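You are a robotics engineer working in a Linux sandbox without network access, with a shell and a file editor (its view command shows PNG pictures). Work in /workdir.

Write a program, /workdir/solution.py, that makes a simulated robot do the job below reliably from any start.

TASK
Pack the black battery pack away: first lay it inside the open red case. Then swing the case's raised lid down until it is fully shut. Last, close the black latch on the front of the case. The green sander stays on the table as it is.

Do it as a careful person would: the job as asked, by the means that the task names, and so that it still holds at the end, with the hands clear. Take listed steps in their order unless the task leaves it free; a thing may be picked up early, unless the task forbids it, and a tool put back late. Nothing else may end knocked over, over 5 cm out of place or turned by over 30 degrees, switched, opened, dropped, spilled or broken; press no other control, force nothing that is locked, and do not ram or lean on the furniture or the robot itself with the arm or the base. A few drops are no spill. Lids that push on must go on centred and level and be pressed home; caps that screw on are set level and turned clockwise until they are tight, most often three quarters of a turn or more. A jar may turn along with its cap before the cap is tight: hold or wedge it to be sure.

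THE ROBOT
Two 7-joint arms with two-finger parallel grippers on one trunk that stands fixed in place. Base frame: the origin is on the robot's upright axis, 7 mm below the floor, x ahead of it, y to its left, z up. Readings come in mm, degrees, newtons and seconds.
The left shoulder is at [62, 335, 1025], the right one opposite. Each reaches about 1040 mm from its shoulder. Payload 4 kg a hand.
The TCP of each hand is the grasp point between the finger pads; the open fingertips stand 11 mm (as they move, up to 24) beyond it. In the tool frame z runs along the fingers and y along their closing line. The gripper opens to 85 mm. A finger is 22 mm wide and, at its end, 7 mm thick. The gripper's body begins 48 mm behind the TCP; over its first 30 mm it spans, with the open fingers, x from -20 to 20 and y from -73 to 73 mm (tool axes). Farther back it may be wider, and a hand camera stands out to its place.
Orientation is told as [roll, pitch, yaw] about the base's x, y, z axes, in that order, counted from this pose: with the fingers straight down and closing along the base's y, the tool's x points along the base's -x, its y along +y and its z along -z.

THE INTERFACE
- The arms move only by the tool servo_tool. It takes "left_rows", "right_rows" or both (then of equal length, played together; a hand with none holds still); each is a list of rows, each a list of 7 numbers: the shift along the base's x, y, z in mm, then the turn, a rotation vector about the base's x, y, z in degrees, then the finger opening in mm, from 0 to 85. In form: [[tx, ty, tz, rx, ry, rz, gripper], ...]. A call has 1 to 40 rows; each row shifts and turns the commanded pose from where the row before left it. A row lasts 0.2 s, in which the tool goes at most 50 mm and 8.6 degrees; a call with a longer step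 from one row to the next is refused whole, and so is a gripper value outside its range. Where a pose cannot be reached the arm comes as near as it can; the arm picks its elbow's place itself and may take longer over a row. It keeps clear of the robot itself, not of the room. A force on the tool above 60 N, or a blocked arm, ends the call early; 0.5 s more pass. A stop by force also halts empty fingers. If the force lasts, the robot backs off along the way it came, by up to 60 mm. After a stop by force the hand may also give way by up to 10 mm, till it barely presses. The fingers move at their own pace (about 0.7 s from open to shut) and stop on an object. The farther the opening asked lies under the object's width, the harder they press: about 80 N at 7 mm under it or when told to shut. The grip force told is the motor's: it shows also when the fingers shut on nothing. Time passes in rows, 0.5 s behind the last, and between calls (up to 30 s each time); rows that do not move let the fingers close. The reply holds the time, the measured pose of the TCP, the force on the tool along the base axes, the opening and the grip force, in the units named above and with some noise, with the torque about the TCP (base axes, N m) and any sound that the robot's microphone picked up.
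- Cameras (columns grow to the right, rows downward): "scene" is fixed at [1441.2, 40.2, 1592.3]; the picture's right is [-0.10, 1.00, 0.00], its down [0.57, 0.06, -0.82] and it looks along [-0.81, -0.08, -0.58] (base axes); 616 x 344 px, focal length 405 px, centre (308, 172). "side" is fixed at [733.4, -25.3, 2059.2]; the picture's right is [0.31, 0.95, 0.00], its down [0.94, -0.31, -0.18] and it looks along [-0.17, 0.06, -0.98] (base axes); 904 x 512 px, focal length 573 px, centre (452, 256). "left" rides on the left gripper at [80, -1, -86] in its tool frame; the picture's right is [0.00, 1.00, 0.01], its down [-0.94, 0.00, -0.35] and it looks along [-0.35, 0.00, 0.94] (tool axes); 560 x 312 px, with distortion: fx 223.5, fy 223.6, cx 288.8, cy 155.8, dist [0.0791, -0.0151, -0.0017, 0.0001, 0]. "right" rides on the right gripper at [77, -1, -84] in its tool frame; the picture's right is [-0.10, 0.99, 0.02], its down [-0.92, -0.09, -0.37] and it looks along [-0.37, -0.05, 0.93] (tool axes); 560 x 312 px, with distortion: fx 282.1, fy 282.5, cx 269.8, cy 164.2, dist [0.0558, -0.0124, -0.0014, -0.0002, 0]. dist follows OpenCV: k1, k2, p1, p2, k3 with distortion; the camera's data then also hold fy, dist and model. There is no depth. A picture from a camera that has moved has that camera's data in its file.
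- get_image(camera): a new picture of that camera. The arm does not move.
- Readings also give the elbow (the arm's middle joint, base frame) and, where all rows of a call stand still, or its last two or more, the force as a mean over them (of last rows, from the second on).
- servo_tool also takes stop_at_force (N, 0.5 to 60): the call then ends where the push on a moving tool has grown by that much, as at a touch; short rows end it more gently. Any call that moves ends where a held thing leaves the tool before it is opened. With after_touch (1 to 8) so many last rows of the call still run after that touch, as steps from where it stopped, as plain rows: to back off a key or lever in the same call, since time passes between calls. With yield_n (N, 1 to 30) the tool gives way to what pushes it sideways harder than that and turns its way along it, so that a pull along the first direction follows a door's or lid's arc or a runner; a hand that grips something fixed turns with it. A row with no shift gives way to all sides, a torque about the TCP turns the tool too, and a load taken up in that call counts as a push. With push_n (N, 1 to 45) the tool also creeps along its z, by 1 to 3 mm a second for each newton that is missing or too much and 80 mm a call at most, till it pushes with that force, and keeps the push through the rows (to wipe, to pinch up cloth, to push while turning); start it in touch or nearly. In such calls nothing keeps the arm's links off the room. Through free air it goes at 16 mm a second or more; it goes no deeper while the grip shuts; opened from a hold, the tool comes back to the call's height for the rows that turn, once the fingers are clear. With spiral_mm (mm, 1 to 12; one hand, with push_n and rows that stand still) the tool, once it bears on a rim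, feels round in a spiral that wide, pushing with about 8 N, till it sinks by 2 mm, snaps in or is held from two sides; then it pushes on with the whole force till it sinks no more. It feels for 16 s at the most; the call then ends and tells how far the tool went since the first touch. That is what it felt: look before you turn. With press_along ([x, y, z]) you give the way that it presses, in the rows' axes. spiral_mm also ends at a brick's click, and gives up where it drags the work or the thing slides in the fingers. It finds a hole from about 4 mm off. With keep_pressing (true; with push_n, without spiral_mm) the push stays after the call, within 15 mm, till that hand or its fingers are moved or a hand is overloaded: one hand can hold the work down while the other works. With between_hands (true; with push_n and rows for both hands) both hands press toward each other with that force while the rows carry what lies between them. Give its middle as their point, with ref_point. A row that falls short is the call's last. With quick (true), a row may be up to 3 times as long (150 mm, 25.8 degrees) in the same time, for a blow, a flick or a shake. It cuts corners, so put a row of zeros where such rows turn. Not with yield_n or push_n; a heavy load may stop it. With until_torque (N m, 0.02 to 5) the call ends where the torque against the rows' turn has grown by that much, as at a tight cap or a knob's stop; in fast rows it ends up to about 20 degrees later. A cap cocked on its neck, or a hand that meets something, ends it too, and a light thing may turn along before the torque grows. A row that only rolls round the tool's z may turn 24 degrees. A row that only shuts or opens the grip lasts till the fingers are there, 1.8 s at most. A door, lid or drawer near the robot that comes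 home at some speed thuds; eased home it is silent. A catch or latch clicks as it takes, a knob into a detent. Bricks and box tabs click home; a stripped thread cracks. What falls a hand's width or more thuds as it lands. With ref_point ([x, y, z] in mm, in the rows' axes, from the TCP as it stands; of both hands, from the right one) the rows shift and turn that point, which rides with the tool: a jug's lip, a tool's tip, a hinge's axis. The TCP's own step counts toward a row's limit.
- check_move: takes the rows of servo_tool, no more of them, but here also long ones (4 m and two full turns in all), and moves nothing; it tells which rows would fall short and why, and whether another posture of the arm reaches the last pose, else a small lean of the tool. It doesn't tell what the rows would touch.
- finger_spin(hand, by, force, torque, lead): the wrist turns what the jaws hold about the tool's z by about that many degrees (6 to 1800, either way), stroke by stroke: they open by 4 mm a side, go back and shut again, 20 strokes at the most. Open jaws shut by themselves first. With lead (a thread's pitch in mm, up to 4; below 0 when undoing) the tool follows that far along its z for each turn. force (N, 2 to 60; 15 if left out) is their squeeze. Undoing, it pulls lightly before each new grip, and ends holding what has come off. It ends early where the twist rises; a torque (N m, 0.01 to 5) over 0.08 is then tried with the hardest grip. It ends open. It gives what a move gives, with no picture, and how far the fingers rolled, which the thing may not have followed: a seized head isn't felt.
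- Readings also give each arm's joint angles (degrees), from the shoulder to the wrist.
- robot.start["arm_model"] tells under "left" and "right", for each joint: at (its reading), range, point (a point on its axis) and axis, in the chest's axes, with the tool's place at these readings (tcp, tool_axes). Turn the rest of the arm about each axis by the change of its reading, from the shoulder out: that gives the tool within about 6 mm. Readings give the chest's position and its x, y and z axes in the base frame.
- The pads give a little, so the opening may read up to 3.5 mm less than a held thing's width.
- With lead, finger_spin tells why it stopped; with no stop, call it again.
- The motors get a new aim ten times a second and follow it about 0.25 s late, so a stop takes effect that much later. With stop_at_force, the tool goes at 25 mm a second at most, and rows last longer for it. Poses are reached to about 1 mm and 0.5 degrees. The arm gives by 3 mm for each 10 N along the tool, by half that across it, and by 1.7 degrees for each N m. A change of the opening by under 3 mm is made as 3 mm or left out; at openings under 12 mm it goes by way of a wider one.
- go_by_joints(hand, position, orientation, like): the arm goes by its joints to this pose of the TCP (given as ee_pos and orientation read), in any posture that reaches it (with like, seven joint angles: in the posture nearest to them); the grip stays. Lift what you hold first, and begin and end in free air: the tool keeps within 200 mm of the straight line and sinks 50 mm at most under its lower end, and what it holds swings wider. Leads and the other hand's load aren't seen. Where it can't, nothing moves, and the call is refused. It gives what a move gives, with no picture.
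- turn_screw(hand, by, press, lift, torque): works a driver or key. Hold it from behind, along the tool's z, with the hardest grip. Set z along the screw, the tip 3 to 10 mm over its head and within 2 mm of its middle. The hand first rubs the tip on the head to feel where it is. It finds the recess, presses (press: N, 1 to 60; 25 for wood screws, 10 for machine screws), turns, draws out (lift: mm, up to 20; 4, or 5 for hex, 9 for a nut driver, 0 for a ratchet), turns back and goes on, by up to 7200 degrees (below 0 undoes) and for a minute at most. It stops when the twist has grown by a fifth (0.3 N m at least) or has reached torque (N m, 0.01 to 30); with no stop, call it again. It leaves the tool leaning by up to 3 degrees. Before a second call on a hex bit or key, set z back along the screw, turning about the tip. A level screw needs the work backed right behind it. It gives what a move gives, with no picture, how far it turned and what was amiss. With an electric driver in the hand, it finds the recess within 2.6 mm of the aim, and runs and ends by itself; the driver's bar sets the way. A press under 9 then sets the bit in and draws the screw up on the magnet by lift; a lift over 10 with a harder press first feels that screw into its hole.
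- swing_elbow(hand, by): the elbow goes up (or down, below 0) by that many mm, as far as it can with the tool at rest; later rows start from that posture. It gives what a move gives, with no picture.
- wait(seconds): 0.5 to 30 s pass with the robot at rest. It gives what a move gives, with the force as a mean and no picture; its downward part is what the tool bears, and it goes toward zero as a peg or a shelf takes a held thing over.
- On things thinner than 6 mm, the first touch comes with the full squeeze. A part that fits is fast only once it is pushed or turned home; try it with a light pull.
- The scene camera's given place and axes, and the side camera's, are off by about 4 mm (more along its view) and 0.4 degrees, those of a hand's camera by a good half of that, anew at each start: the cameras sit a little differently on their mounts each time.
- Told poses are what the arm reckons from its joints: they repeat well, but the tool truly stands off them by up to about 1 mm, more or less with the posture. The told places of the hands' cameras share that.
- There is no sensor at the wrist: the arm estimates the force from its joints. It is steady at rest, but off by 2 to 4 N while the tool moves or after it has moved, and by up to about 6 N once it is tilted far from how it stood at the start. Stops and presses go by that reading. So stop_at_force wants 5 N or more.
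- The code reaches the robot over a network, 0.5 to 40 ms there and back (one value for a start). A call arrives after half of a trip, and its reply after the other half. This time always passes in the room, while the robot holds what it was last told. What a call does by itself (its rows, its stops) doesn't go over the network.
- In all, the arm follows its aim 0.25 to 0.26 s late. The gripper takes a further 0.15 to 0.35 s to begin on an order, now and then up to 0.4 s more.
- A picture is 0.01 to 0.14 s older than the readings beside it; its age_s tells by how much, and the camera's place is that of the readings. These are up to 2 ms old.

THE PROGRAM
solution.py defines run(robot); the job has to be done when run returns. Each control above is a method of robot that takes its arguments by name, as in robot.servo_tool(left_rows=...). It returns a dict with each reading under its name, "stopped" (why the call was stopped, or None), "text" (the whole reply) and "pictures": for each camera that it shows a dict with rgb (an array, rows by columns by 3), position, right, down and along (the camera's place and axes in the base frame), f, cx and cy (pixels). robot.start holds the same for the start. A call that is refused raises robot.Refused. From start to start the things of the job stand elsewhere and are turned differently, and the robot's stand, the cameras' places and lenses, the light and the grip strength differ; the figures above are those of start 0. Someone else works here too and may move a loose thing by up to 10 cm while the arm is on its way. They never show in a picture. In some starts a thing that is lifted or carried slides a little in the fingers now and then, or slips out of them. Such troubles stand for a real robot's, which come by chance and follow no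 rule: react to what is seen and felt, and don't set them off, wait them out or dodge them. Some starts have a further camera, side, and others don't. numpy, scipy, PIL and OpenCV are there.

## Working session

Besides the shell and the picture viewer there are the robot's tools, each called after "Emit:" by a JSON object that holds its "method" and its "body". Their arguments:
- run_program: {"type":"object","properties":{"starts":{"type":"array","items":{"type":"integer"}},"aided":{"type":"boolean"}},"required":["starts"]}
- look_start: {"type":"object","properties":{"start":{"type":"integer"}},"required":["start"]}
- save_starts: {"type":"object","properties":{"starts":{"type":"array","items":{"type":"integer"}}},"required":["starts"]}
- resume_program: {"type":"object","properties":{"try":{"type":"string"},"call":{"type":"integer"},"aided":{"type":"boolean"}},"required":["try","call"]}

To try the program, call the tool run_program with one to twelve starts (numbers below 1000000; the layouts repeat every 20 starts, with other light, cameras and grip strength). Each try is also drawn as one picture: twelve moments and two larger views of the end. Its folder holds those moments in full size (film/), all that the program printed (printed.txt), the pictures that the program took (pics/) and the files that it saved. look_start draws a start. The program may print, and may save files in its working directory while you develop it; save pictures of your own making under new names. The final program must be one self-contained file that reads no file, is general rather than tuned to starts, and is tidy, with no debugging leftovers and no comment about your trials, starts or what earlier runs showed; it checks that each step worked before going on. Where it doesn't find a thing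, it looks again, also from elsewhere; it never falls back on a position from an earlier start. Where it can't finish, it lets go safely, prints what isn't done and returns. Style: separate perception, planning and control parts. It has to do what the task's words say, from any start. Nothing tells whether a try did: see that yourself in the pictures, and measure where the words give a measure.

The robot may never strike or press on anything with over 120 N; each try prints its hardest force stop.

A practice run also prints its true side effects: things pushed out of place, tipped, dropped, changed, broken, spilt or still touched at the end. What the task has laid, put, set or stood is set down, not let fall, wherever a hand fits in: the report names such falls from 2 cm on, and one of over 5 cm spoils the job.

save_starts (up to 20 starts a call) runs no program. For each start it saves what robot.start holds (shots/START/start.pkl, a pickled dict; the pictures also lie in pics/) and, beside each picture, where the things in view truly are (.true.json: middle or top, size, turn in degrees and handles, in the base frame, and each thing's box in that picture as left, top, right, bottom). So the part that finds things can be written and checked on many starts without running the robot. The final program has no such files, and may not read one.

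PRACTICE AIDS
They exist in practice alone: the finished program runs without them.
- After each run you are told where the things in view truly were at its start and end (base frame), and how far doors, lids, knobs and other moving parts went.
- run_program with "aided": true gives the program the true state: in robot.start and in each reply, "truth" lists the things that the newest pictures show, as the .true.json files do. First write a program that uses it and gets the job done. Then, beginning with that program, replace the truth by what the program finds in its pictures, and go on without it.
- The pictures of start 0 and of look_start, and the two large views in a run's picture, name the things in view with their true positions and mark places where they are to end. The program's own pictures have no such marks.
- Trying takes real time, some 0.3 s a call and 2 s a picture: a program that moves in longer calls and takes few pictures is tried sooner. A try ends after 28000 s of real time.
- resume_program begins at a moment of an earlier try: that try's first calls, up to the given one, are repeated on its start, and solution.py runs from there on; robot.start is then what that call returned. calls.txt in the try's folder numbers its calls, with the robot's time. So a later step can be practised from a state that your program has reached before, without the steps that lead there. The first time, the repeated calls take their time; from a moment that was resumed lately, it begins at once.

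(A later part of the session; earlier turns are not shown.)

```bash
cd /workdir && cat src/3_planning.py
```

```text
# ======================================================================================
# Planning
# ======================================================================================

GRASP_TILT = 25.0
GOOD_OVERLAP, LEAST_OVERLAP = 24.0, 14.0
CAGE_OPENING = 80.0


def tool_axes(fingers, camera_side):
    z = unit(fingers)
    x = unit(camera_side - (camera_side @ z) * z)
    return np.column_stack([x, np.cross(z, x), z])


def leaning(azimuth, tilt):
    """Tool axes with the fingers tilted from straight down toward an azimuth, camera on top."""
    return tool_axes(blend(-UP, heading(azimuth), tilt), blend(heading(azimuth), UP, tilt))


def with_fingertips_at(point, axes):
    """The pose that puts the tips of the shut fingers on a point."""
    return Pose(point - fingertip_reach(0) * axes[:, 2], axes)


def azimuth_from_shoulder(point, side):
    return azimuth_of(point - LEFT_SHOULDER * [1, side, 1])


def elbow_up_posture(pose, side):
    """Joint angles near the elbow-up posture that reaches a pose."""
    wrist = pose.point - WRIST_TO_TCP * pose.axes[:, 2]
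    return [-side * azimuth_from_shoulder(wrist, side), 35, 0, 80, 0, 40, 0]


def parking_path(side):
    """Swings an arm out to its own side, high over the table."""
    return [Pose(np.array([420, side * 330, 1270]), leaning(180 + side * 35, 0)),
            Pose(np.array([400, side * 500, 1250]), leaning(180 + side * 60, 0))]


# ---- Where to look from ----

def room_viewpoints(side):
    return [Pose(np.array([520, side * 260, 1300]), leaning(side * turn, tilt))
            for turn, tilt in ((-15, 55), (10, 45))]


def over_near_end(case, front, height, tilt):
    """A pose over the case's near end, with the hand in line with the arm."""
    point = case.at(-case.length / 2 + 5, front, height * case.scale)
    return Pose(point, leaning(azimuth_from_shoulder(point, case.side), tilt))


def open_case_viewpoint(case):
    return over_near_end(case, 50, 380, 48)


def shut_case_viewpoint(case):
    return Pose(case.at(-case.length / 2 - 20, case.width / 2 + 110, 260), leaning(case.bearing(-48), 68))


def table_viewpoint(case, place):
    """Shows a place on the table and its neighbourhood from above."""
    azimuth = azimuth_from_shoulder(place, case.side) + 15 * case.side
    point = np.append(place[:2], case.table + 215)
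    if case.encloses(point, margin=120):
        return Pose(point - 50 * heading(azimuth) - 30 * UP, leaning(azimuth - 15 * case.side, 30))
    return Pose(point + 60 * heading(azimuth + 60 * case.side), leaning(azimuth, 15))


def search_places(case):
    """Places to look over for the pack: in the case, and between it and the robot."""
    near_end = -case.length / 2
    return [case.at(near_end + along, front, 0)
            for along, front in ((-130, -40), (90, 20), (-200, 100), (-270, -130), (-270, -330))]


# ---- Moving the pack ----

class Grasp(NamedTuple):
    pack: Pack
    pose: Pose
    opening: float

    @property
    def azimuth(self):
        return azimuth_of(self.pose.axes[:, 2])

    def above(self, clearance):
        """The pose over the grasp whose TCP is `clearance` above the pack's top."""
        return self.pose.shifted((self.pack.top + clearance - self.pose.point[2]) * UP)

    @property
    def overlap(self):
        """How far down the pack's sides the shut fingers reach."""
        corner = self.pose.to_base([-FINGER_HALF_WIDTH, 0, fingertip_reach(self.pack.width)])
        return self.pack.top - corner[2]


def lid_obstacle(case):
    lid = case.solids()[1]
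    return Obstacle(lid, lid[:, 2].max())


def wall_obstacles(case):
    corners = np.array([[1, 1], [-1, 1], [-1, -1], [1, -1], [1, 1]])
    half = np.array([case.length, case.width]) / 2
    return [Obstacle([case.at(*(corner * (half - inset)), 0) for corner in ends for inset in (0, case.wall)],
                     case.table + case.rim) for ends in zip(corners, corners[1:])]


def hand_points(gap):
    """Points on the fingers' outsides and the gripper's underside, in the tool frame."""
    inner, tip = gap / 2, fingertip_reach(gap)
    profile = [(FINGER_HALF_WIDTH, inner, tip), (FINGER_HALF_WIDTH, inner + FINGER_THICKNESS, tip),
               (FINGER_HALF_WIDTH, inner + 11, tip - 22), (14, inner + 30, tip - 40), (20, 73, -48), (20, 0, -48)]
    dense = np.vstack([np.linspace(first, second, 8) for first, second in zip(profile, profile[1:])])
    return np.vstack([dense * [x, y, 1] for x in np.linspace(-1, 1, 5) for y in (-1, 1)])


def plan_grasp(pack, azimuth, spare, obstacles, blocked):
    """A grasp across the pack's width, as deep and as central as its neighbours allow.

    The fingers lean along the pack, the way nearer to `azimuth`, and open `spare` wider than
    the pack. `blocked` lists places of the TCP at which the hand has already met something.
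    """
    azimuth += wrapped(pack.yaw - azimuth, 180)
    opening = min(pack.width + spare, WIDE_OPEN)
    options = []
    for offset in np.linspace(-0.28, 0.28, 15) * pack.length:
        pose = Pose(pack.centre + 8 * UP + offset * heading(azimuth), leaning(azimuth, GRASP_TILT))
        points = pose.to_base(hand_points(opening))
        rise = max(np.max((obstacle.top + 2 - points[:, 2]) * expit((2 - obstacle.distance(points)) / 2), initial=0)
                   for obstacle in obstacles)
        felt = [place[2] - pose.point[2] for place in blocked if np.linalg.norm((place - pose.point)[:2]) < 23]
        limit = Grasp(pack, pose, opening).overlap - GOOD_OVERLAP
        options.append((max([rise, *felt]) + 0.35 * abs(offset), pose.shifted(min(rise, limit) * UP)))
    return Grasp(pack, min(options, key=lambda option: option[0])[1], opening)


def lies_inside(pack, case):
    return bool(case.encloses(pack.solids()[0]).all())


def way_round_lid(case, start, goal):
    """A path over the table to the goal, with a detour if the raised lid is in the way."""
    line = np.linspace(start.point, goal.point, 20)
    distances = lid_obstacle(case).distance(line)
    if distances.min() > min(110, distances[0] - 5, distances[-1] - 5):
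        return [goal]
    return [Pose(case.at(-case.length / 2 - 130, 0, line[:, 2].max() - case.table), goal.axes), goal]


def resting_pose(case, grasp):
    """The hand's pose when the held pack rests on the case's floor, within easy reach."""
    spot = case.at(-0.22 * case.length, 0.12 * case.width, case.wall)
    azimuth = azimuth_from_shoulder(spot, case.side)
    off_centre = (grasp.pose.point - grasp.pack.centre) @ heading(grasp.azimuth)
    point = spot + off_centre / 2 * heading(azimuth) + (grasp.pose.point[2] - grasp.pack.foot) * UP
    return Pose(point, leaning(azimuth, GRASP_TILT))


def at_carrying_height(case, grasp, pose):
    """The pose raised until the pack clears the case's rim, however it slides or swings in the fingers."""
    return Pose(np.append(pose.point[:2], case.table + case.rim + grasp.pack.length + 5), pose.axes)


def carrying_waypoint(case, start, goal, sander):
    """A pose on a short way in from the table's edge, off the lid and, if it can, beside the sander."""
    span = goal.point - start.point
    points = np.array([start.point + share * span + aside * np.cross(UP, span)
                       for share in np.linspace(0.3, 0.7, 9) for aside in np.linspace(-0.4, 0.4, 33)])
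    inward = (points - start.point) @ case.along / np.linalg.norm(points - start.point, axis=1).clip(1)
    points = points[inward >= min(0.6, inward.max())]
    legs = np.stack([np.linspace(start.point, points, 15), np.linspace(points, goal.point, 15)])
    toll = 1 + 0.5 * np.maximum(90 - lid_obstacle(case).distance(legs), 0)
    if sander is not None:
        toll += 0.05 * np.clip(55 - sander.distance(legs), 0, 45)
    lengths = np.linalg.norm(legs[:, -1] - legs[:, 0], axis=-1)
    return Pose(points[np.argmin((toll.mean(axis=1) * lengths).sum(axis=0))], goal.axes)


# ---- Shutting the lid ----

def astride_lid(case, angle):
    """The open fingers on both sides of the lid's near edge, so that it cannot fall."""
    along, outward, normal = case.lid_axes(angle)
    fingers = blend(blend(along, -outward, 20), -normal, np.interp(angle, [0, 105], [18, -5]))
    axes = tool_axes(fingers, blend(outward, along, 20))
    across = axes[:, 1] * np.sign(axes[:, 1] @ normal)
    edge = case.hinge - case.length / 2 * along + 0.84 * case.width * outward
    return Pose(edge + (CAGE_OPENING / 2 - 12) * across + 8 * fingers, axes)


def way_to_lid(case):
    """Levels the hand before turning it aside, so that the wrist bends upward and needn't roll over."""
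    return [over_near_end(case, 20, 300, 78), astride_lid(case, case.lid_angle).withdrawn(100)]


def lid_swing(case):
    """The path that brings the lid down until it is only ajar."""
    return [astride_lid(case, angle) for angle in np.linspace(case.lid_angle, 12, 22)[1:]]


def finger_on_rim(case):
    """The pose in which the lower finger's tip, with the lid on it, lies on the case's rim."""
    axes = lid_swing(case)[-1].axes
    across = axes[:, 1] * np.sign(axes[2, 1])
    rim = case.at(-case.length / 2, 0.34 * case.width, case.rim)
    return Pose(rim + (CAGE_OPENING / 2 + FINGER_THICKNESS) * across - 5 * axes[:, 2], axes)


def on_lid_top(case):
    """Shut fingertips on the top of the shut lid, near its front."""
    point = case.at(-0.36 * case.length, 0.33 * case.width, case.rim + case.lid_depth + 7)
    return with_fingertips_at(point, leaning(case.bearing(-35), 40))


# ---- Closing the latch ----

def at_latch(latch, out, up, pitch):
    """Shut fingertips in front of and above the latch's pivot, by shares of the latch's length."""
    case = latch.case
    point = latch.pivot + latch.length * (out * case.front + up * UP) + 4 * case.front
    return with_fingertips_at(point, leaning(case.bearing(-55), 90 - pitch))


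def latch_viewpoints(case):
    """Poses that show the case's front, from its near end on."""
    return [at_latch(Latch(case, share * case.length, 0), out, up, pitch)
            for share, out, up, pitch in ((-0.32, 2.3, 1.4, 20), (-0.36, 2.3, 2.6, 32), (-0.1, 2.6, 2.2, 28))]


class LatchStroke(NamedTuple):
    """Poses that reach under the latch, flip it up, and push its free end against the lid."""
    ready: Pose
    under: Pose
    lift: list
    push: Pose


def plan_latch_stroke(latch):
    lift = [at_latch(latch, 0.68, 0.68, 20), at_latch(latch, 1.0, 0.8, 15), at_latch(latch, 0.8, 0.92, 10)]
    return LatchStroke(at_latch(latch, 1.6, -0.43, 20), at_latch(latch, 0.68, -0.4, 20), lift,
                       at_latch(latch, -0.05, 0.92, 10))


def brace_pose(latch):
    """The other hand's fingertips just behind the case, in line with the push on the latch."""
    case = latch.case
    point = case.at(latch.offset, -case.width / 2 - 9, case.rim + 0.6 * case.lid_depth)
    return with_fingertips_at(point, leaning(case.bearing(45), 45))
```

```bash
cd /workdir && cat src/4_control.py; cat dev/shim.py; cat dev/mk.sh
```

```text
# ======================================================================================
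# Control
# ======================================================================================

FREE_STEP, CAREFUL_STEP, FEELING_STEP = 30.0, 12.0, 2.0
MAX_TURN = 8.0
MAX_ROWS = 40


class Unfinished(Exception):
    """A step of the job cannot be completed."""


class Outcome(Enum):
    ARRIVED = auto()
    SHORT = auto()
    TOUCHED = auto()
    LOST_HOLD = auto()


class Arm:
    """One arm with its gripper."""

    def __init__(self, rig, name, side):
        self.rig, self.name, self.side = rig, name, side
        self.opening = WIDE_OPEN

    @property
    def pose(self):
        readings = self.rig.readings
        turn = Rotation.from_euler("xyz", readings[f"{self.name}_orientation"], degrees=True)
        return Pose(np.array(readings[f"{self.name}_ee_pos"], float), turn.as_matrix() @ FINGERS_DOWN)

    @property
    def gap(self):
        return self.rig.readings[f"{self.name}_finger_gap"]

    @property
    def force(self):
        return np.array(self.rig.readings[f"{self.name}_wrist_force"], float)

    def _rows(self, path, step, turn):
        rows = []
        for start, goal in zip([self.pose, *path], path):
            shift, twist = start.step_to(goal)
            count = int(max(np.linalg.norm(shift) / step, np.linalg.norm(twist) / turn)) + 1
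            rows += [[*map(float, shift / count), *map(float, twist / count), float(self.opening)]] * count
        return rows

    def _play(self, rows, **options):
        for first in range(0, len(rows), MAX_ROWS):
            stopped = self.rig.call("servo_tool", **{f"{self.name}_rows": rows[first:first + MAX_ROWS]},
                                    **options)["stopped"]
            if stopped:
                return Outcome.LOST_HOLD if "left the tool" in stopped else Outcome.TOUCHED
        return None

    def move(self, *path, step=FREE_STEP, **options):
        """Follow straight lines through the poses, `step` mm a row, and tell how it ended."""
        for remaining in [path] if "stop_at_force" in options else [path, path[-1:]]:
            outcome = self._play(self._rows(remaining, step, MAX_TURN), **options)
            if outcome:
                return outcome
            shift, twist = self.pose.step_to(path[-1])
            if np.linalg.norm(shift) < 6 and np.linalg.norm(twist) < 4:
                return Outcome.ARRIVED
        return Outcome.SHORT

    def travel(self, *path, **options):
        """Move through what should be free air."""
        if self.move(*path, **options) is Outcome.TOUCHED:
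            raise Unfinished(f"the {self.name} hand met something on its way")

    def reposture(self, pose):
        """Go to a pose high in free air, ending in the elbow-up posture."""
        orientation = Rotation.from_matrix(pose.axes @ FINGERS_DOWN).as_euler("xyz", degrees=True)
        try:
            if self.rig.call("go_by_joints", hand=self.name, position=[float(x) for x in pose.point],
                             orientation=orientation.tolist(), like=elbow_up_posture(pose, self.side))["stopped"]:
                raise Unfinished(f"the {self.name} arm was stopped on its way")
        except self.rig.robot.Refused:
            self.travel(pose)

    def reaches(self, *path):
        reply = self.rig.call("check_move", **{f"{self.name}_rows": self._rows(path, 200, 30)})
        return f"{self.name} hand would fall short" not in reply

    def set_fingers(self, opening):
        self.opening = opening
        self._play([[0, 0, 0, 0, 0, 0, float(opening)]])


class Rig:
    """The robot: its arms, its cameras, its latest readings and what it has heard."""

    def __init__(self, robot):
        self.robot = robot
        self.readings = dict(robot.start)
        self.arms = {name: Arm(self, name, side) for name, side in (("left", 1), ("right", -1))}
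        self.cameras = list(robot.start["pictures"])
        self.fixed_cameras = [name for name in self.cameras if name not in self.arms]
        self.mount_errors, self.wood_tints = {}, {}
        self.clicks = 0

    def call(self, control, **arguments):
        reply = getattr(self.robot, control)(**arguments)
        self.readings.update(reply)
        self.clicks += "click" in str(reply.get("heard"))
        return reply

    def move_together(self, shifts, rows):
        """Shift several hands at once; `shifts` maps an arm to its shift."""
        self.call("servo_tool", **{f"{arm.name}_rows": [[*map(float, shift / rows), 0, 0, 0, arm.opening]] * rows
                                   for arm, shift in shifts.items()})

    def _view(self, camera, picture):
        known = {"wood_tint": self.wood_tints.get(camera)}
        if camera in self.arms:
            known.update(tool=self.arms[camera].pose, gap=self.arms[camera].gap)
            if camera not in self.mount_errors:
                self.mount_errors[camera] = measure_mount_error([View(picture, **known)])
            known.update(mount_error=self.mount_errors[camera])
        view = View(picture, **known)
        self.wood_tints[camera] = view.wood_tint
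        return view

    def first_views(self):
        return [self._view(camera, picture) for camera, picture in self.robot.start["pictures"].items()]

    def look(self, *cameras):
        return [self._view(camera, self.call("get_image", camera=camera)["pictures"][camera]) for camera in cameras]


class Job:
    """The steps of the job. The hand on the side of the case's front works; the other helps."""

    def __init__(self, robot):
        self.rig = Rig(robot)
        self.worker, self.helper = self.rig.arms.values()
        self.case = self.case_view = self.sander = self.pack_place = self.held = None
        self.bracing = False

    def look(self):
        return self.rig.look(self.worker.name)[0]

    # ---- Finding things ----

    def survey(self):
        """Find the case and the pack, and give the working arm room."""
        views = self.rig.first_views()
        self.case = find_case(views)
        if self.case is None:
            views = self.search_for_case()
            self.choose_hands()
            self.helper.reposture(parking_path(self.helper.side)[-1])
        else:
            self.choose_hands()
            self.helper.travel(*parking_path(self.helper.side))
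        self.worker.reposture(open_case_viewpoint(self.case))
        views += self.rig.look(self.worker.name, self.helper.name)
        self.case = refine_case(self.case, views)
        self.pack_place = next((pack.centre for pack in spot_packs(self.case, views)), None)

    def choose_hands(self):
        self.worker, self.helper = sorted(self.rig.arms.values(), key=lambda arm: arm.side != self.case.side)

    def search_for_case(self):
        """Look over the room from further poses; returns the views that show the case."""
        arms = list(self.rig.arms.values())
        for poses in zip(*(room_viewpoints(arm.side) for arm in arms)):
            for arm, pose in zip(arms, poses):
                arm.reposture(pose)
            views = self.rig.look(*self.rig.cameras)
            self.case = find_case(views)
            if self.case:
                return views
        raise Unfinished("the red case was not found")

    def update_case(self, lid_moved=False):
        """Look at the case again; returns how far it stands from where it was believed to be."""
        views = [self.look()]
        case = (track_case(self.case, views, lid_moved)
                or track_case(self.case, views + self.rig.look(*self.rig.fixed_cameras), lid_moved))
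        if case is None:
            raise Unfinished("the red case is no longer seen")
        moved, self.case, self.case_view = case.distance_to(self.case), case, views[0]
        return moved

    def notice_moved_case(self):
        """A coarse look by the fixed cameras, for when the hand's camera has no good view."""
        case = track_case(self.case, self.rig.look(*self.rig.fixed_cameras))
        if case and np.linalg.norm(case.origin - self.case.origin) > 25:
            self.case = case

    def likely_pack_places(self):
        """Where the pack was last, where the cameras see its like, then all round."""
        tried = []
        if self.pack_place is not None:
            yield self.pack_place
        for place in search_places(self.case):
            for pack in spot_packs(self.case, self.rig.look(*self.rig.cameras), ruled_out=tried)[:1]:
                tried.append(pack.centre)
                if self.worker.reaches(table_viewpoint(self.case, pack.centre)):
                    yield pack.centre
            yield place

    def locate_pack(self):
        """Find the pack and the sander in a picture from above."""
        self.worker.opening = WIDE_OPEN
        for place in self.likely_pack_places():
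            viewpoint = table_viewpoint(self.case, place)
            if lid_obstacle(self.case).distance(viewpoint.point) < 90:
                continue
            self.worker.travel(*way_round_lid(self.case, self.worker.pose, viewpoint))
            view = self.look()
            pack = find_pack_near(self.case, view, place)
            if pack:
                self.sander = find_sander(self.case, pack, view) or self.sander
                self.pack_place = pack.centre
                return pack
        raise Unfinished("the battery pack was not found")

    # ---- Step 1: the pack ----

    def stow_pack(self):
        """Lay the pack in the case. One that has dropped in is set down anew, if a hand gets at it."""
        pack = self.locate_pack()
        for _ in range(6):
            picked = self.pick(pack)
            slipped = picked and not self.carry_into_case()
            pack = self.locate_pack()
            if not slipped and self.is_stowed(pack):
                return
        if not self.is_stowed(pack):
            raise Unfinished("the battery pack could not be carried into the case")

    def is_stowed(self, pack):
        """Whether the pack lies in the case, also after a fresh look at where the case stands."""
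        if lies_inside(pack, self.case):
            self.worker.travel(open_case_viewpoint(self.case))
            self.update_case()
        return lies_inside(pack, self.case)

    def pick(self, pack):
        """Grip the pack, trying along its length where something keeps the fingers from going deep."""
        azimuth, spare, blocked = azimuth_from_shoulder(pack.centre, self.worker.side), 9, []
        for enough in [GOOD_OVERLAP] * 3 + [LEAST_OVERLAP] * 3:
            grasp = self.hover_over(pack, azimuth, spare, blocked)
            if grasp is None:
                return False
            reached = self.go_astride(grasp)
            if shows_pack(self.look(), grasp.pack):
                if reached.overlap < min(enough, grasp.overlap - 4):
                    blocked.append(reached.pose.point)
                    spare += 8 * (reached.overlap < 4 and len(blocked) > 1)
                elif self.grip(reached):
                    return True
            self.worker.move(reached.above(55), step=CAREFUL_STEP)
            pack, azimuth = grasp.pack, grasp.azimuth
        return False

    def hover_over(self, pack, azimuth, spare, blocked):
        """Bring the open hand over the pack, following it until a look from there confirms it."""
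        obstacles = wall_obstacles(self.case) + ([self.sander] if self.sander else [])
        for _ in range(6):
            grasp = plan_grasp(pack, azimuth, spare, obstacles, blocked)
            hover, azimuth = grasp.above(55), grasp.azimuth
            if lid_obstacle(self.case).distance(hover.point) < 70 or not self.worker.reaches(hover, grasp.pose):
                return None
            self.worker.opening = WIDE_OPEN
            if self.worker.pose.point[2] > hover.point[2] + 50:
                self.worker.travel(grasp.above(95))
            self.worker.travel(hover, step=CAREFUL_STEP)
            seen = find_pack_near(self.case, self.look(), pack.centre)
            if seen is None:
                return None
            self.pack_place = seen.centre
            if seen.agrees_with(pack, distance=6, turn=4):
                return plan_grasp(seen, azimuth, spare, obstacles, blocked)
            pack = seen
        return None

    def go_astride(self, grasp):
        """Lower the open fingers on both sides of the pack; returns the grasp that was reached."""
        hand = self.worker
        hand.set_fingers(grasp.opening)
        if hand.move(grasp.pose, step=4, stop_at_force=8) is Outcome.TOUCHED:
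            hand.move(hand.pose.shifted(2 * UP))
        return grasp._replace(pose=hand.pose)

    def grip(self, grasp):
        hand = self.worker
        hand.set_fingers(0)
        if abs(hand.gap - grasp.pack.width) > 16:
            hand.set_fingers(grasp.opening)
            return False
        self.held = grasp._replace(pose=hand.pose)
        return True

    def carry(self, *path, **options):
        """Move with the pack in hand; False if it has slipped out."""
        outcome = self.worker.move(*path, **options)
        if outcome is Outcome.LOST_HOLD or self.worker.gap < self.held.pack.width / 2:
            self.pack_place, self.held = self.worker.pose.point, None
            self.worker.set_fingers(WIDE_OPEN)
            self.worker.travel(self.worker.pose.shifted(60 * UP), step=CAREFUL_STEP)
            return False
        if outcome is Outcome.TOUCHED:
            raise Unfinished("the battery pack met something on its way")
        return True

    def carry_into_case(self):
        """Lift the pack, carry it over and set it down; False if it slipped out on the way."""
        grasp = self.held
        lifted = at_carrying_height(self.case, grasp, grasp.pose)
        goal = at_carrying_height(self.case, grasp, resting_pose(self.case, grasp))
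        if not (self.carry(lifted, step=20) and self.carry(carrying_waypoint(self.case, lifted, goal, self.sander))):
            return False
        self.notice_moved_case()
        rest = resting_pose(self.case, grasp)
        if not (self.carry(at_carrying_height(self.case, grasp, rest), step=20)
                and self.carry(rest.shifted(60 * UP), step=20)):
            return False
        self.set_down(rest.shifted(-15 * UP))
        return True

    def set_down(self, lowest):
        """Lower the pack until it is borne, let go of it and lift the hand away."""
        hand = self.worker
        hand.move(lowest, step=4, stop_at_force=8)
        if hand.pose.point[2] > lowest.point[2] + 22:
            hand.move(lowest, step=FEELING_STEP, stop_at_force=16)
        opening, self.pack_place, self.held = min(self.held.pack.width + 18, WIDE_OPEN), hand.pose.point, None
        hand.set_fingers(opening)
        hand.travel(hand.pose.shifted(70 * UP), step=CAREFUL_STEP)

    # ---- Step 2: the lid ----

    def shut_lid(self):
        for _ in range(4):
            felt_shut = False
            if self.case.lid_angle > 20:
                self.swing_lid()
            else:
                felt_shut = self.press_lid()
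            if self.measure_lid() < 1.8 or felt_shut:
                return
        raise Unfinished(f"the lid stays open by {self.case.lid_angle:.0f} degrees")

    def measure_lid(self):
        """Look at the whole case from above its front; returns the lid's angle."""
        self.worker.opening = WIDE_OPEN
        self.worker.travel(shut_case_viewpoint(self.case))
        self.update_case(lid_moved=True)
        return self.case.lid_angle

    def swing_lid(self):
        """Guide the lid down between the open fingers, then draw the lower one out from under it."""
        hand = self.worker
        hand.travel(open_case_viewpoint(self.case))
        hand.reposture(open_case_viewpoint(self.case))
        self.update_case(lid_moved=True)
        hand.opening = CAGE_OPENING
        hand.travel(*way_to_lid(self.case))
        for _ in range(3):
            if self.update_case() < 15:
                break
            hand.travel(way_to_lid(self.case)[-1], step=CAREFUL_STEP)
        case = self.case
        astride = astride_lid(case, case.lid_angle)
        hand.travel(astride.withdrawn(40), step=CAREFUL_STEP)
        if (hand.move(astride, step=5, stop_at_force=8) is not Outcome.ARRIVED
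                or hand.move(*lid_swing(case)) is not Outcome.ARRIVED):
            hand.travel(hand.pose.withdrawn(70), step=CAREFUL_STEP)
            return
        on_rim = finger_on_rim(case)
        hand.move(on_rim.shifted(15 * UP), step=8)
        hand.move(on_rim.shifted(-8 * UP), step=FEELING_STEP, stop_at_force=6)
        low = hand.pose.shifted(-5 * UP)
        hand.move(low.shifted(-9 * case.along), low.shifted(-24 * case.along), step=FEELING_STEP)
        hand.travel(low.shifted(35 * UP - 50 * case.along), step=CAREFUL_STEP)

    def press_lid(self):
        """Press a lid that is ajar down with the fingertips; tells whether it went all the way."""
        hand, shut = self.worker, on_lid_top(self.case)
        above = shut.shifted((30 + self.case.width * np.sin(np.radians(self.case.lid_angle))) * UP)
        hand.opening = 0
        hand.travel(above)
        hand.move(shut.shifted(-25 * UP), step=4, stop_at_force=38)
        felt_shut = hand.pose.point[2] < shut.point[2] + 8
        hand.travel(above, step=CAREFUL_STEP)
        return felt_shut

    # ---- Step 3: the latch ----

    def close_latch(self):
        latch = self.locate_latch()
        for _ in range(3):
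            self.brace(latch)
            clicked = self.work_latch(latch)
            self.stop_bracing()
            latch = self.locate_latch()
            if clicked and latch.angle < 15:
                if self.measure_lid() > 4:
                    raise Unfinished("the lid has come ajar")
                return
        raise Unfinished("the latch did not click shut")

    def locate_latch(self):
        self.worker.opening = WIDE_OPEN
        for viewpoint in latch_viewpoints(self.case):
            self.worker.travel(viewpoint, step=20)
            self.update_case()
            latch = find_latch(self.case, [self.case_view])
            if latch:
                return latch
        raise Unfinished("the latch was not found")

    def brace(self, latch):
        """Back the loose case with the other hand, so that the push on the latch can't shift it."""
        pose, back = brace_pose(latch), -self.case.front
        self.helper.opening = 0
        self.helper.reposture(pose.shifted(250 * UP + 25 * back))
        self.bracing = True
        self.helper.travel(pose.shifted(70 * UP + 25 * back))
        self.helper.travel(pose.shifted(20 * back), step=CAREFUL_STEP)
        if self.helper.move(pose, step=FEELING_STEP, stop_at_force=6) is Outcome.SHORT:
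            raise Unfinished("the back of the case is out of reach")

    def stop_bracing(self):
        self.bracing = False
        behind = self.helper.pose.shifted(-20 * self.case.front)
        self.helper.move(behind, behind.shifted(180 * UP), step=20)

    def work_latch(self, latch):
        """Flip the latch up and press it home; tells whether it clicked."""
        hand, stroke, clicks = self.worker, plan_latch_stroke(latch), self.rig.clicks
        hand.set_fingers(0)
        hand.travel(stroke.ready, step=CAREFUL_STEP)
        if hand.move(stroke.under, step=5, stop_at_force=10) is Outcome.SHORT:
            raise Unfinished("the latch is out of reach")
        hand.move(*stroke.lift, step=6)
        hand.move(stroke.push, step=3, stop_at_force=15)
        self.squeeze_case(until=lambda: self.rig.clicks > clicks)
        hand.move(stroke.lift[-1], step=6)
        return self.rig.clicks > clicks

    def squeeze_case(self, until):
        """Press the hands toward each other for as long as the force builds up, then ease off again."""
        front, depth = self.case.front, 0
        while not until() and depth - 20 < self.worker.force @ front < 44:
            self.rig.move_together({self.worker: -5 * front, self.helper: 5 * front}, rows=3)
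            depth += 5
        if depth:
            self.rig.move_together({self.worker: depth * front, self.helper: -depth * front}, rows=depth // 3)

    # ---- Giving up ----

    def let_go(self):
        """Set down what is held and draw both hands clear."""
        hand = self.worker
        if self.held:
            self.set_down(hand.pose.shifted((self.held.pose.point[2] - 15 - hand.pose.point[2]) * UP))
        hand.move(hand.pose.withdrawn(50), step=5, stop_at_force=15)
        if self.bracing:
            self.stop_bracing()


def run(robot):
    job = Job(robot)
    steps = [(job.stow_pack, "lay the battery pack in the case"),
             (job.shut_lid, "shut the lid"),
             (job.close_latch, "close the latch")]
    try:
        job.survey()
        while steps:
            steps[0][0]()
            steps.pop(0)
    except (Unfinished, robot.Refused) as reason:
        with suppress(Unfinished, robot.Refused):
            job.let_go()
        print(f"Stopped: {reason}. Not done: {'; '.join(name for _, name in steps)}.")
    else:
        print("The battery pack is in the case, the lid is shut and the latch is closed.")


# ---- dev shim ----
import pickle as _pk, sys as _sys
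np.set_printoptions(precision=1, suppress=True, linewidth=200)
_LOG = []; _DATA = []; _TH = {}
def _log(*a):
    open('log.txt', 'a').write(' '.join(str(x) for x in a) + '\n')
def _fmt(x):
    if isinstance(x, list): return f"{len(x)} " + _fmt(x[0] if x else None)
    if isinstance(x, (Case, Pack)): return type(x).__name__ + str(np.array([getattr(x, f) * (100 if f in ('scale', 'length_ratio', 'height_ratio') else 1) for f in x.__dataclass_fields__]))
    if isinstance(x, Latch): return f'Latch {x.offset:.1f} {x.angle:.1f} {x.pivot}'
    if isinstance(x, Grasp): return f'Grasp {x.pose.point} az {x.azimuth:.0f} off {(x.pose.point - x.pack.centre) @ heading(x.azimuth):.0f} overlap {x.overlap:.0f} open {x.opening:.0f}'
    return str(x)[:60]
def _wrapf(name):
    f = globals()[name]
    def w(*a, **k):
        r = f(*a, **k); _log('  *', name, _fmt(r)); return r
    globals()[name] = w
for _n in 'find_case refine_case track_case spot_packs find_pack_near shows_pack find_latch plan_grasp measure_mount_error'.split(): _wrapf(_n)
def _where():
    f = _sys._getframe(2); names = []
    while f:
        if isinstance(f.f_locals.get('self'), Job) and f.f_code.co_name not in ('look', 'w', '<listcomp>'): names.append(f.f_code.co_name)
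        f = f.f_back
    return '<'.join(names[:2])
_call = Rig.call
def _call2(self, control, **a):
    r = _call(self, control, **a)
    for t in r.get('truth') or []: _TH[t['name']] = t
    if control == 'get_image':
        _DATA.append((_where(), a['camera'], r['pictures'][a['camera']], dict(_TH), {k: v for k, v in self.readings.items() if k not in ('pictures', 'truth', 'text')}))
        _log('  pic', len(_DATA) - 1, a['camera'], _where())
    elif control == 'check_move':
        _log('  check', [k for k in r if 'short' in k])
    else:
        h = a.get('hand') or ('left' if 'left_rows' in a else 'right')
        _log(_where(), h[0].upper(), r['time'], np.array(r[h + '_ee_pos']), 'F', np.array(r[h + '_wrist_force']), 'gap', r[h + '_finger_gap'], 'J', np.round(r[h + '_joint angles']).astype(int), a.get('stop_at_force', ''), ('STOP ' + r['stopped'][11:70]) if r['stopped'] else '', r.get('heard', ''), np.array(r['right_wrist_force']) if len([k for k in a if 'rows' in k]) > 1 else '', 'OUT-OF-REACH' * any('reach' in k for k in r))
    return r
Rig.call = _call2
_run = run
def run(robot):
    for t in robot.start.get('truth') or []: _TH[t['name']] = t
    for c, p in robot.start['pictures'].items(): _DATA.append(('start', c, p, dict(_TH), {k: v for k, v in robot.start.items() if k not in ('pictures', 'truth', 'text')}))
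    try: _run(robot)
    finally: _pk.dump(_DATA, open('data.pkl', 'wb'))
cd /workdir; cat src/*.py dev/shim.py $@ > solution.py; python -c "import solution"; rm -rf __pycache__
```

```bash
cd /workdir && sh dev/mk.sh && wc -l solution.py
```

```text
1504 solution.py
```

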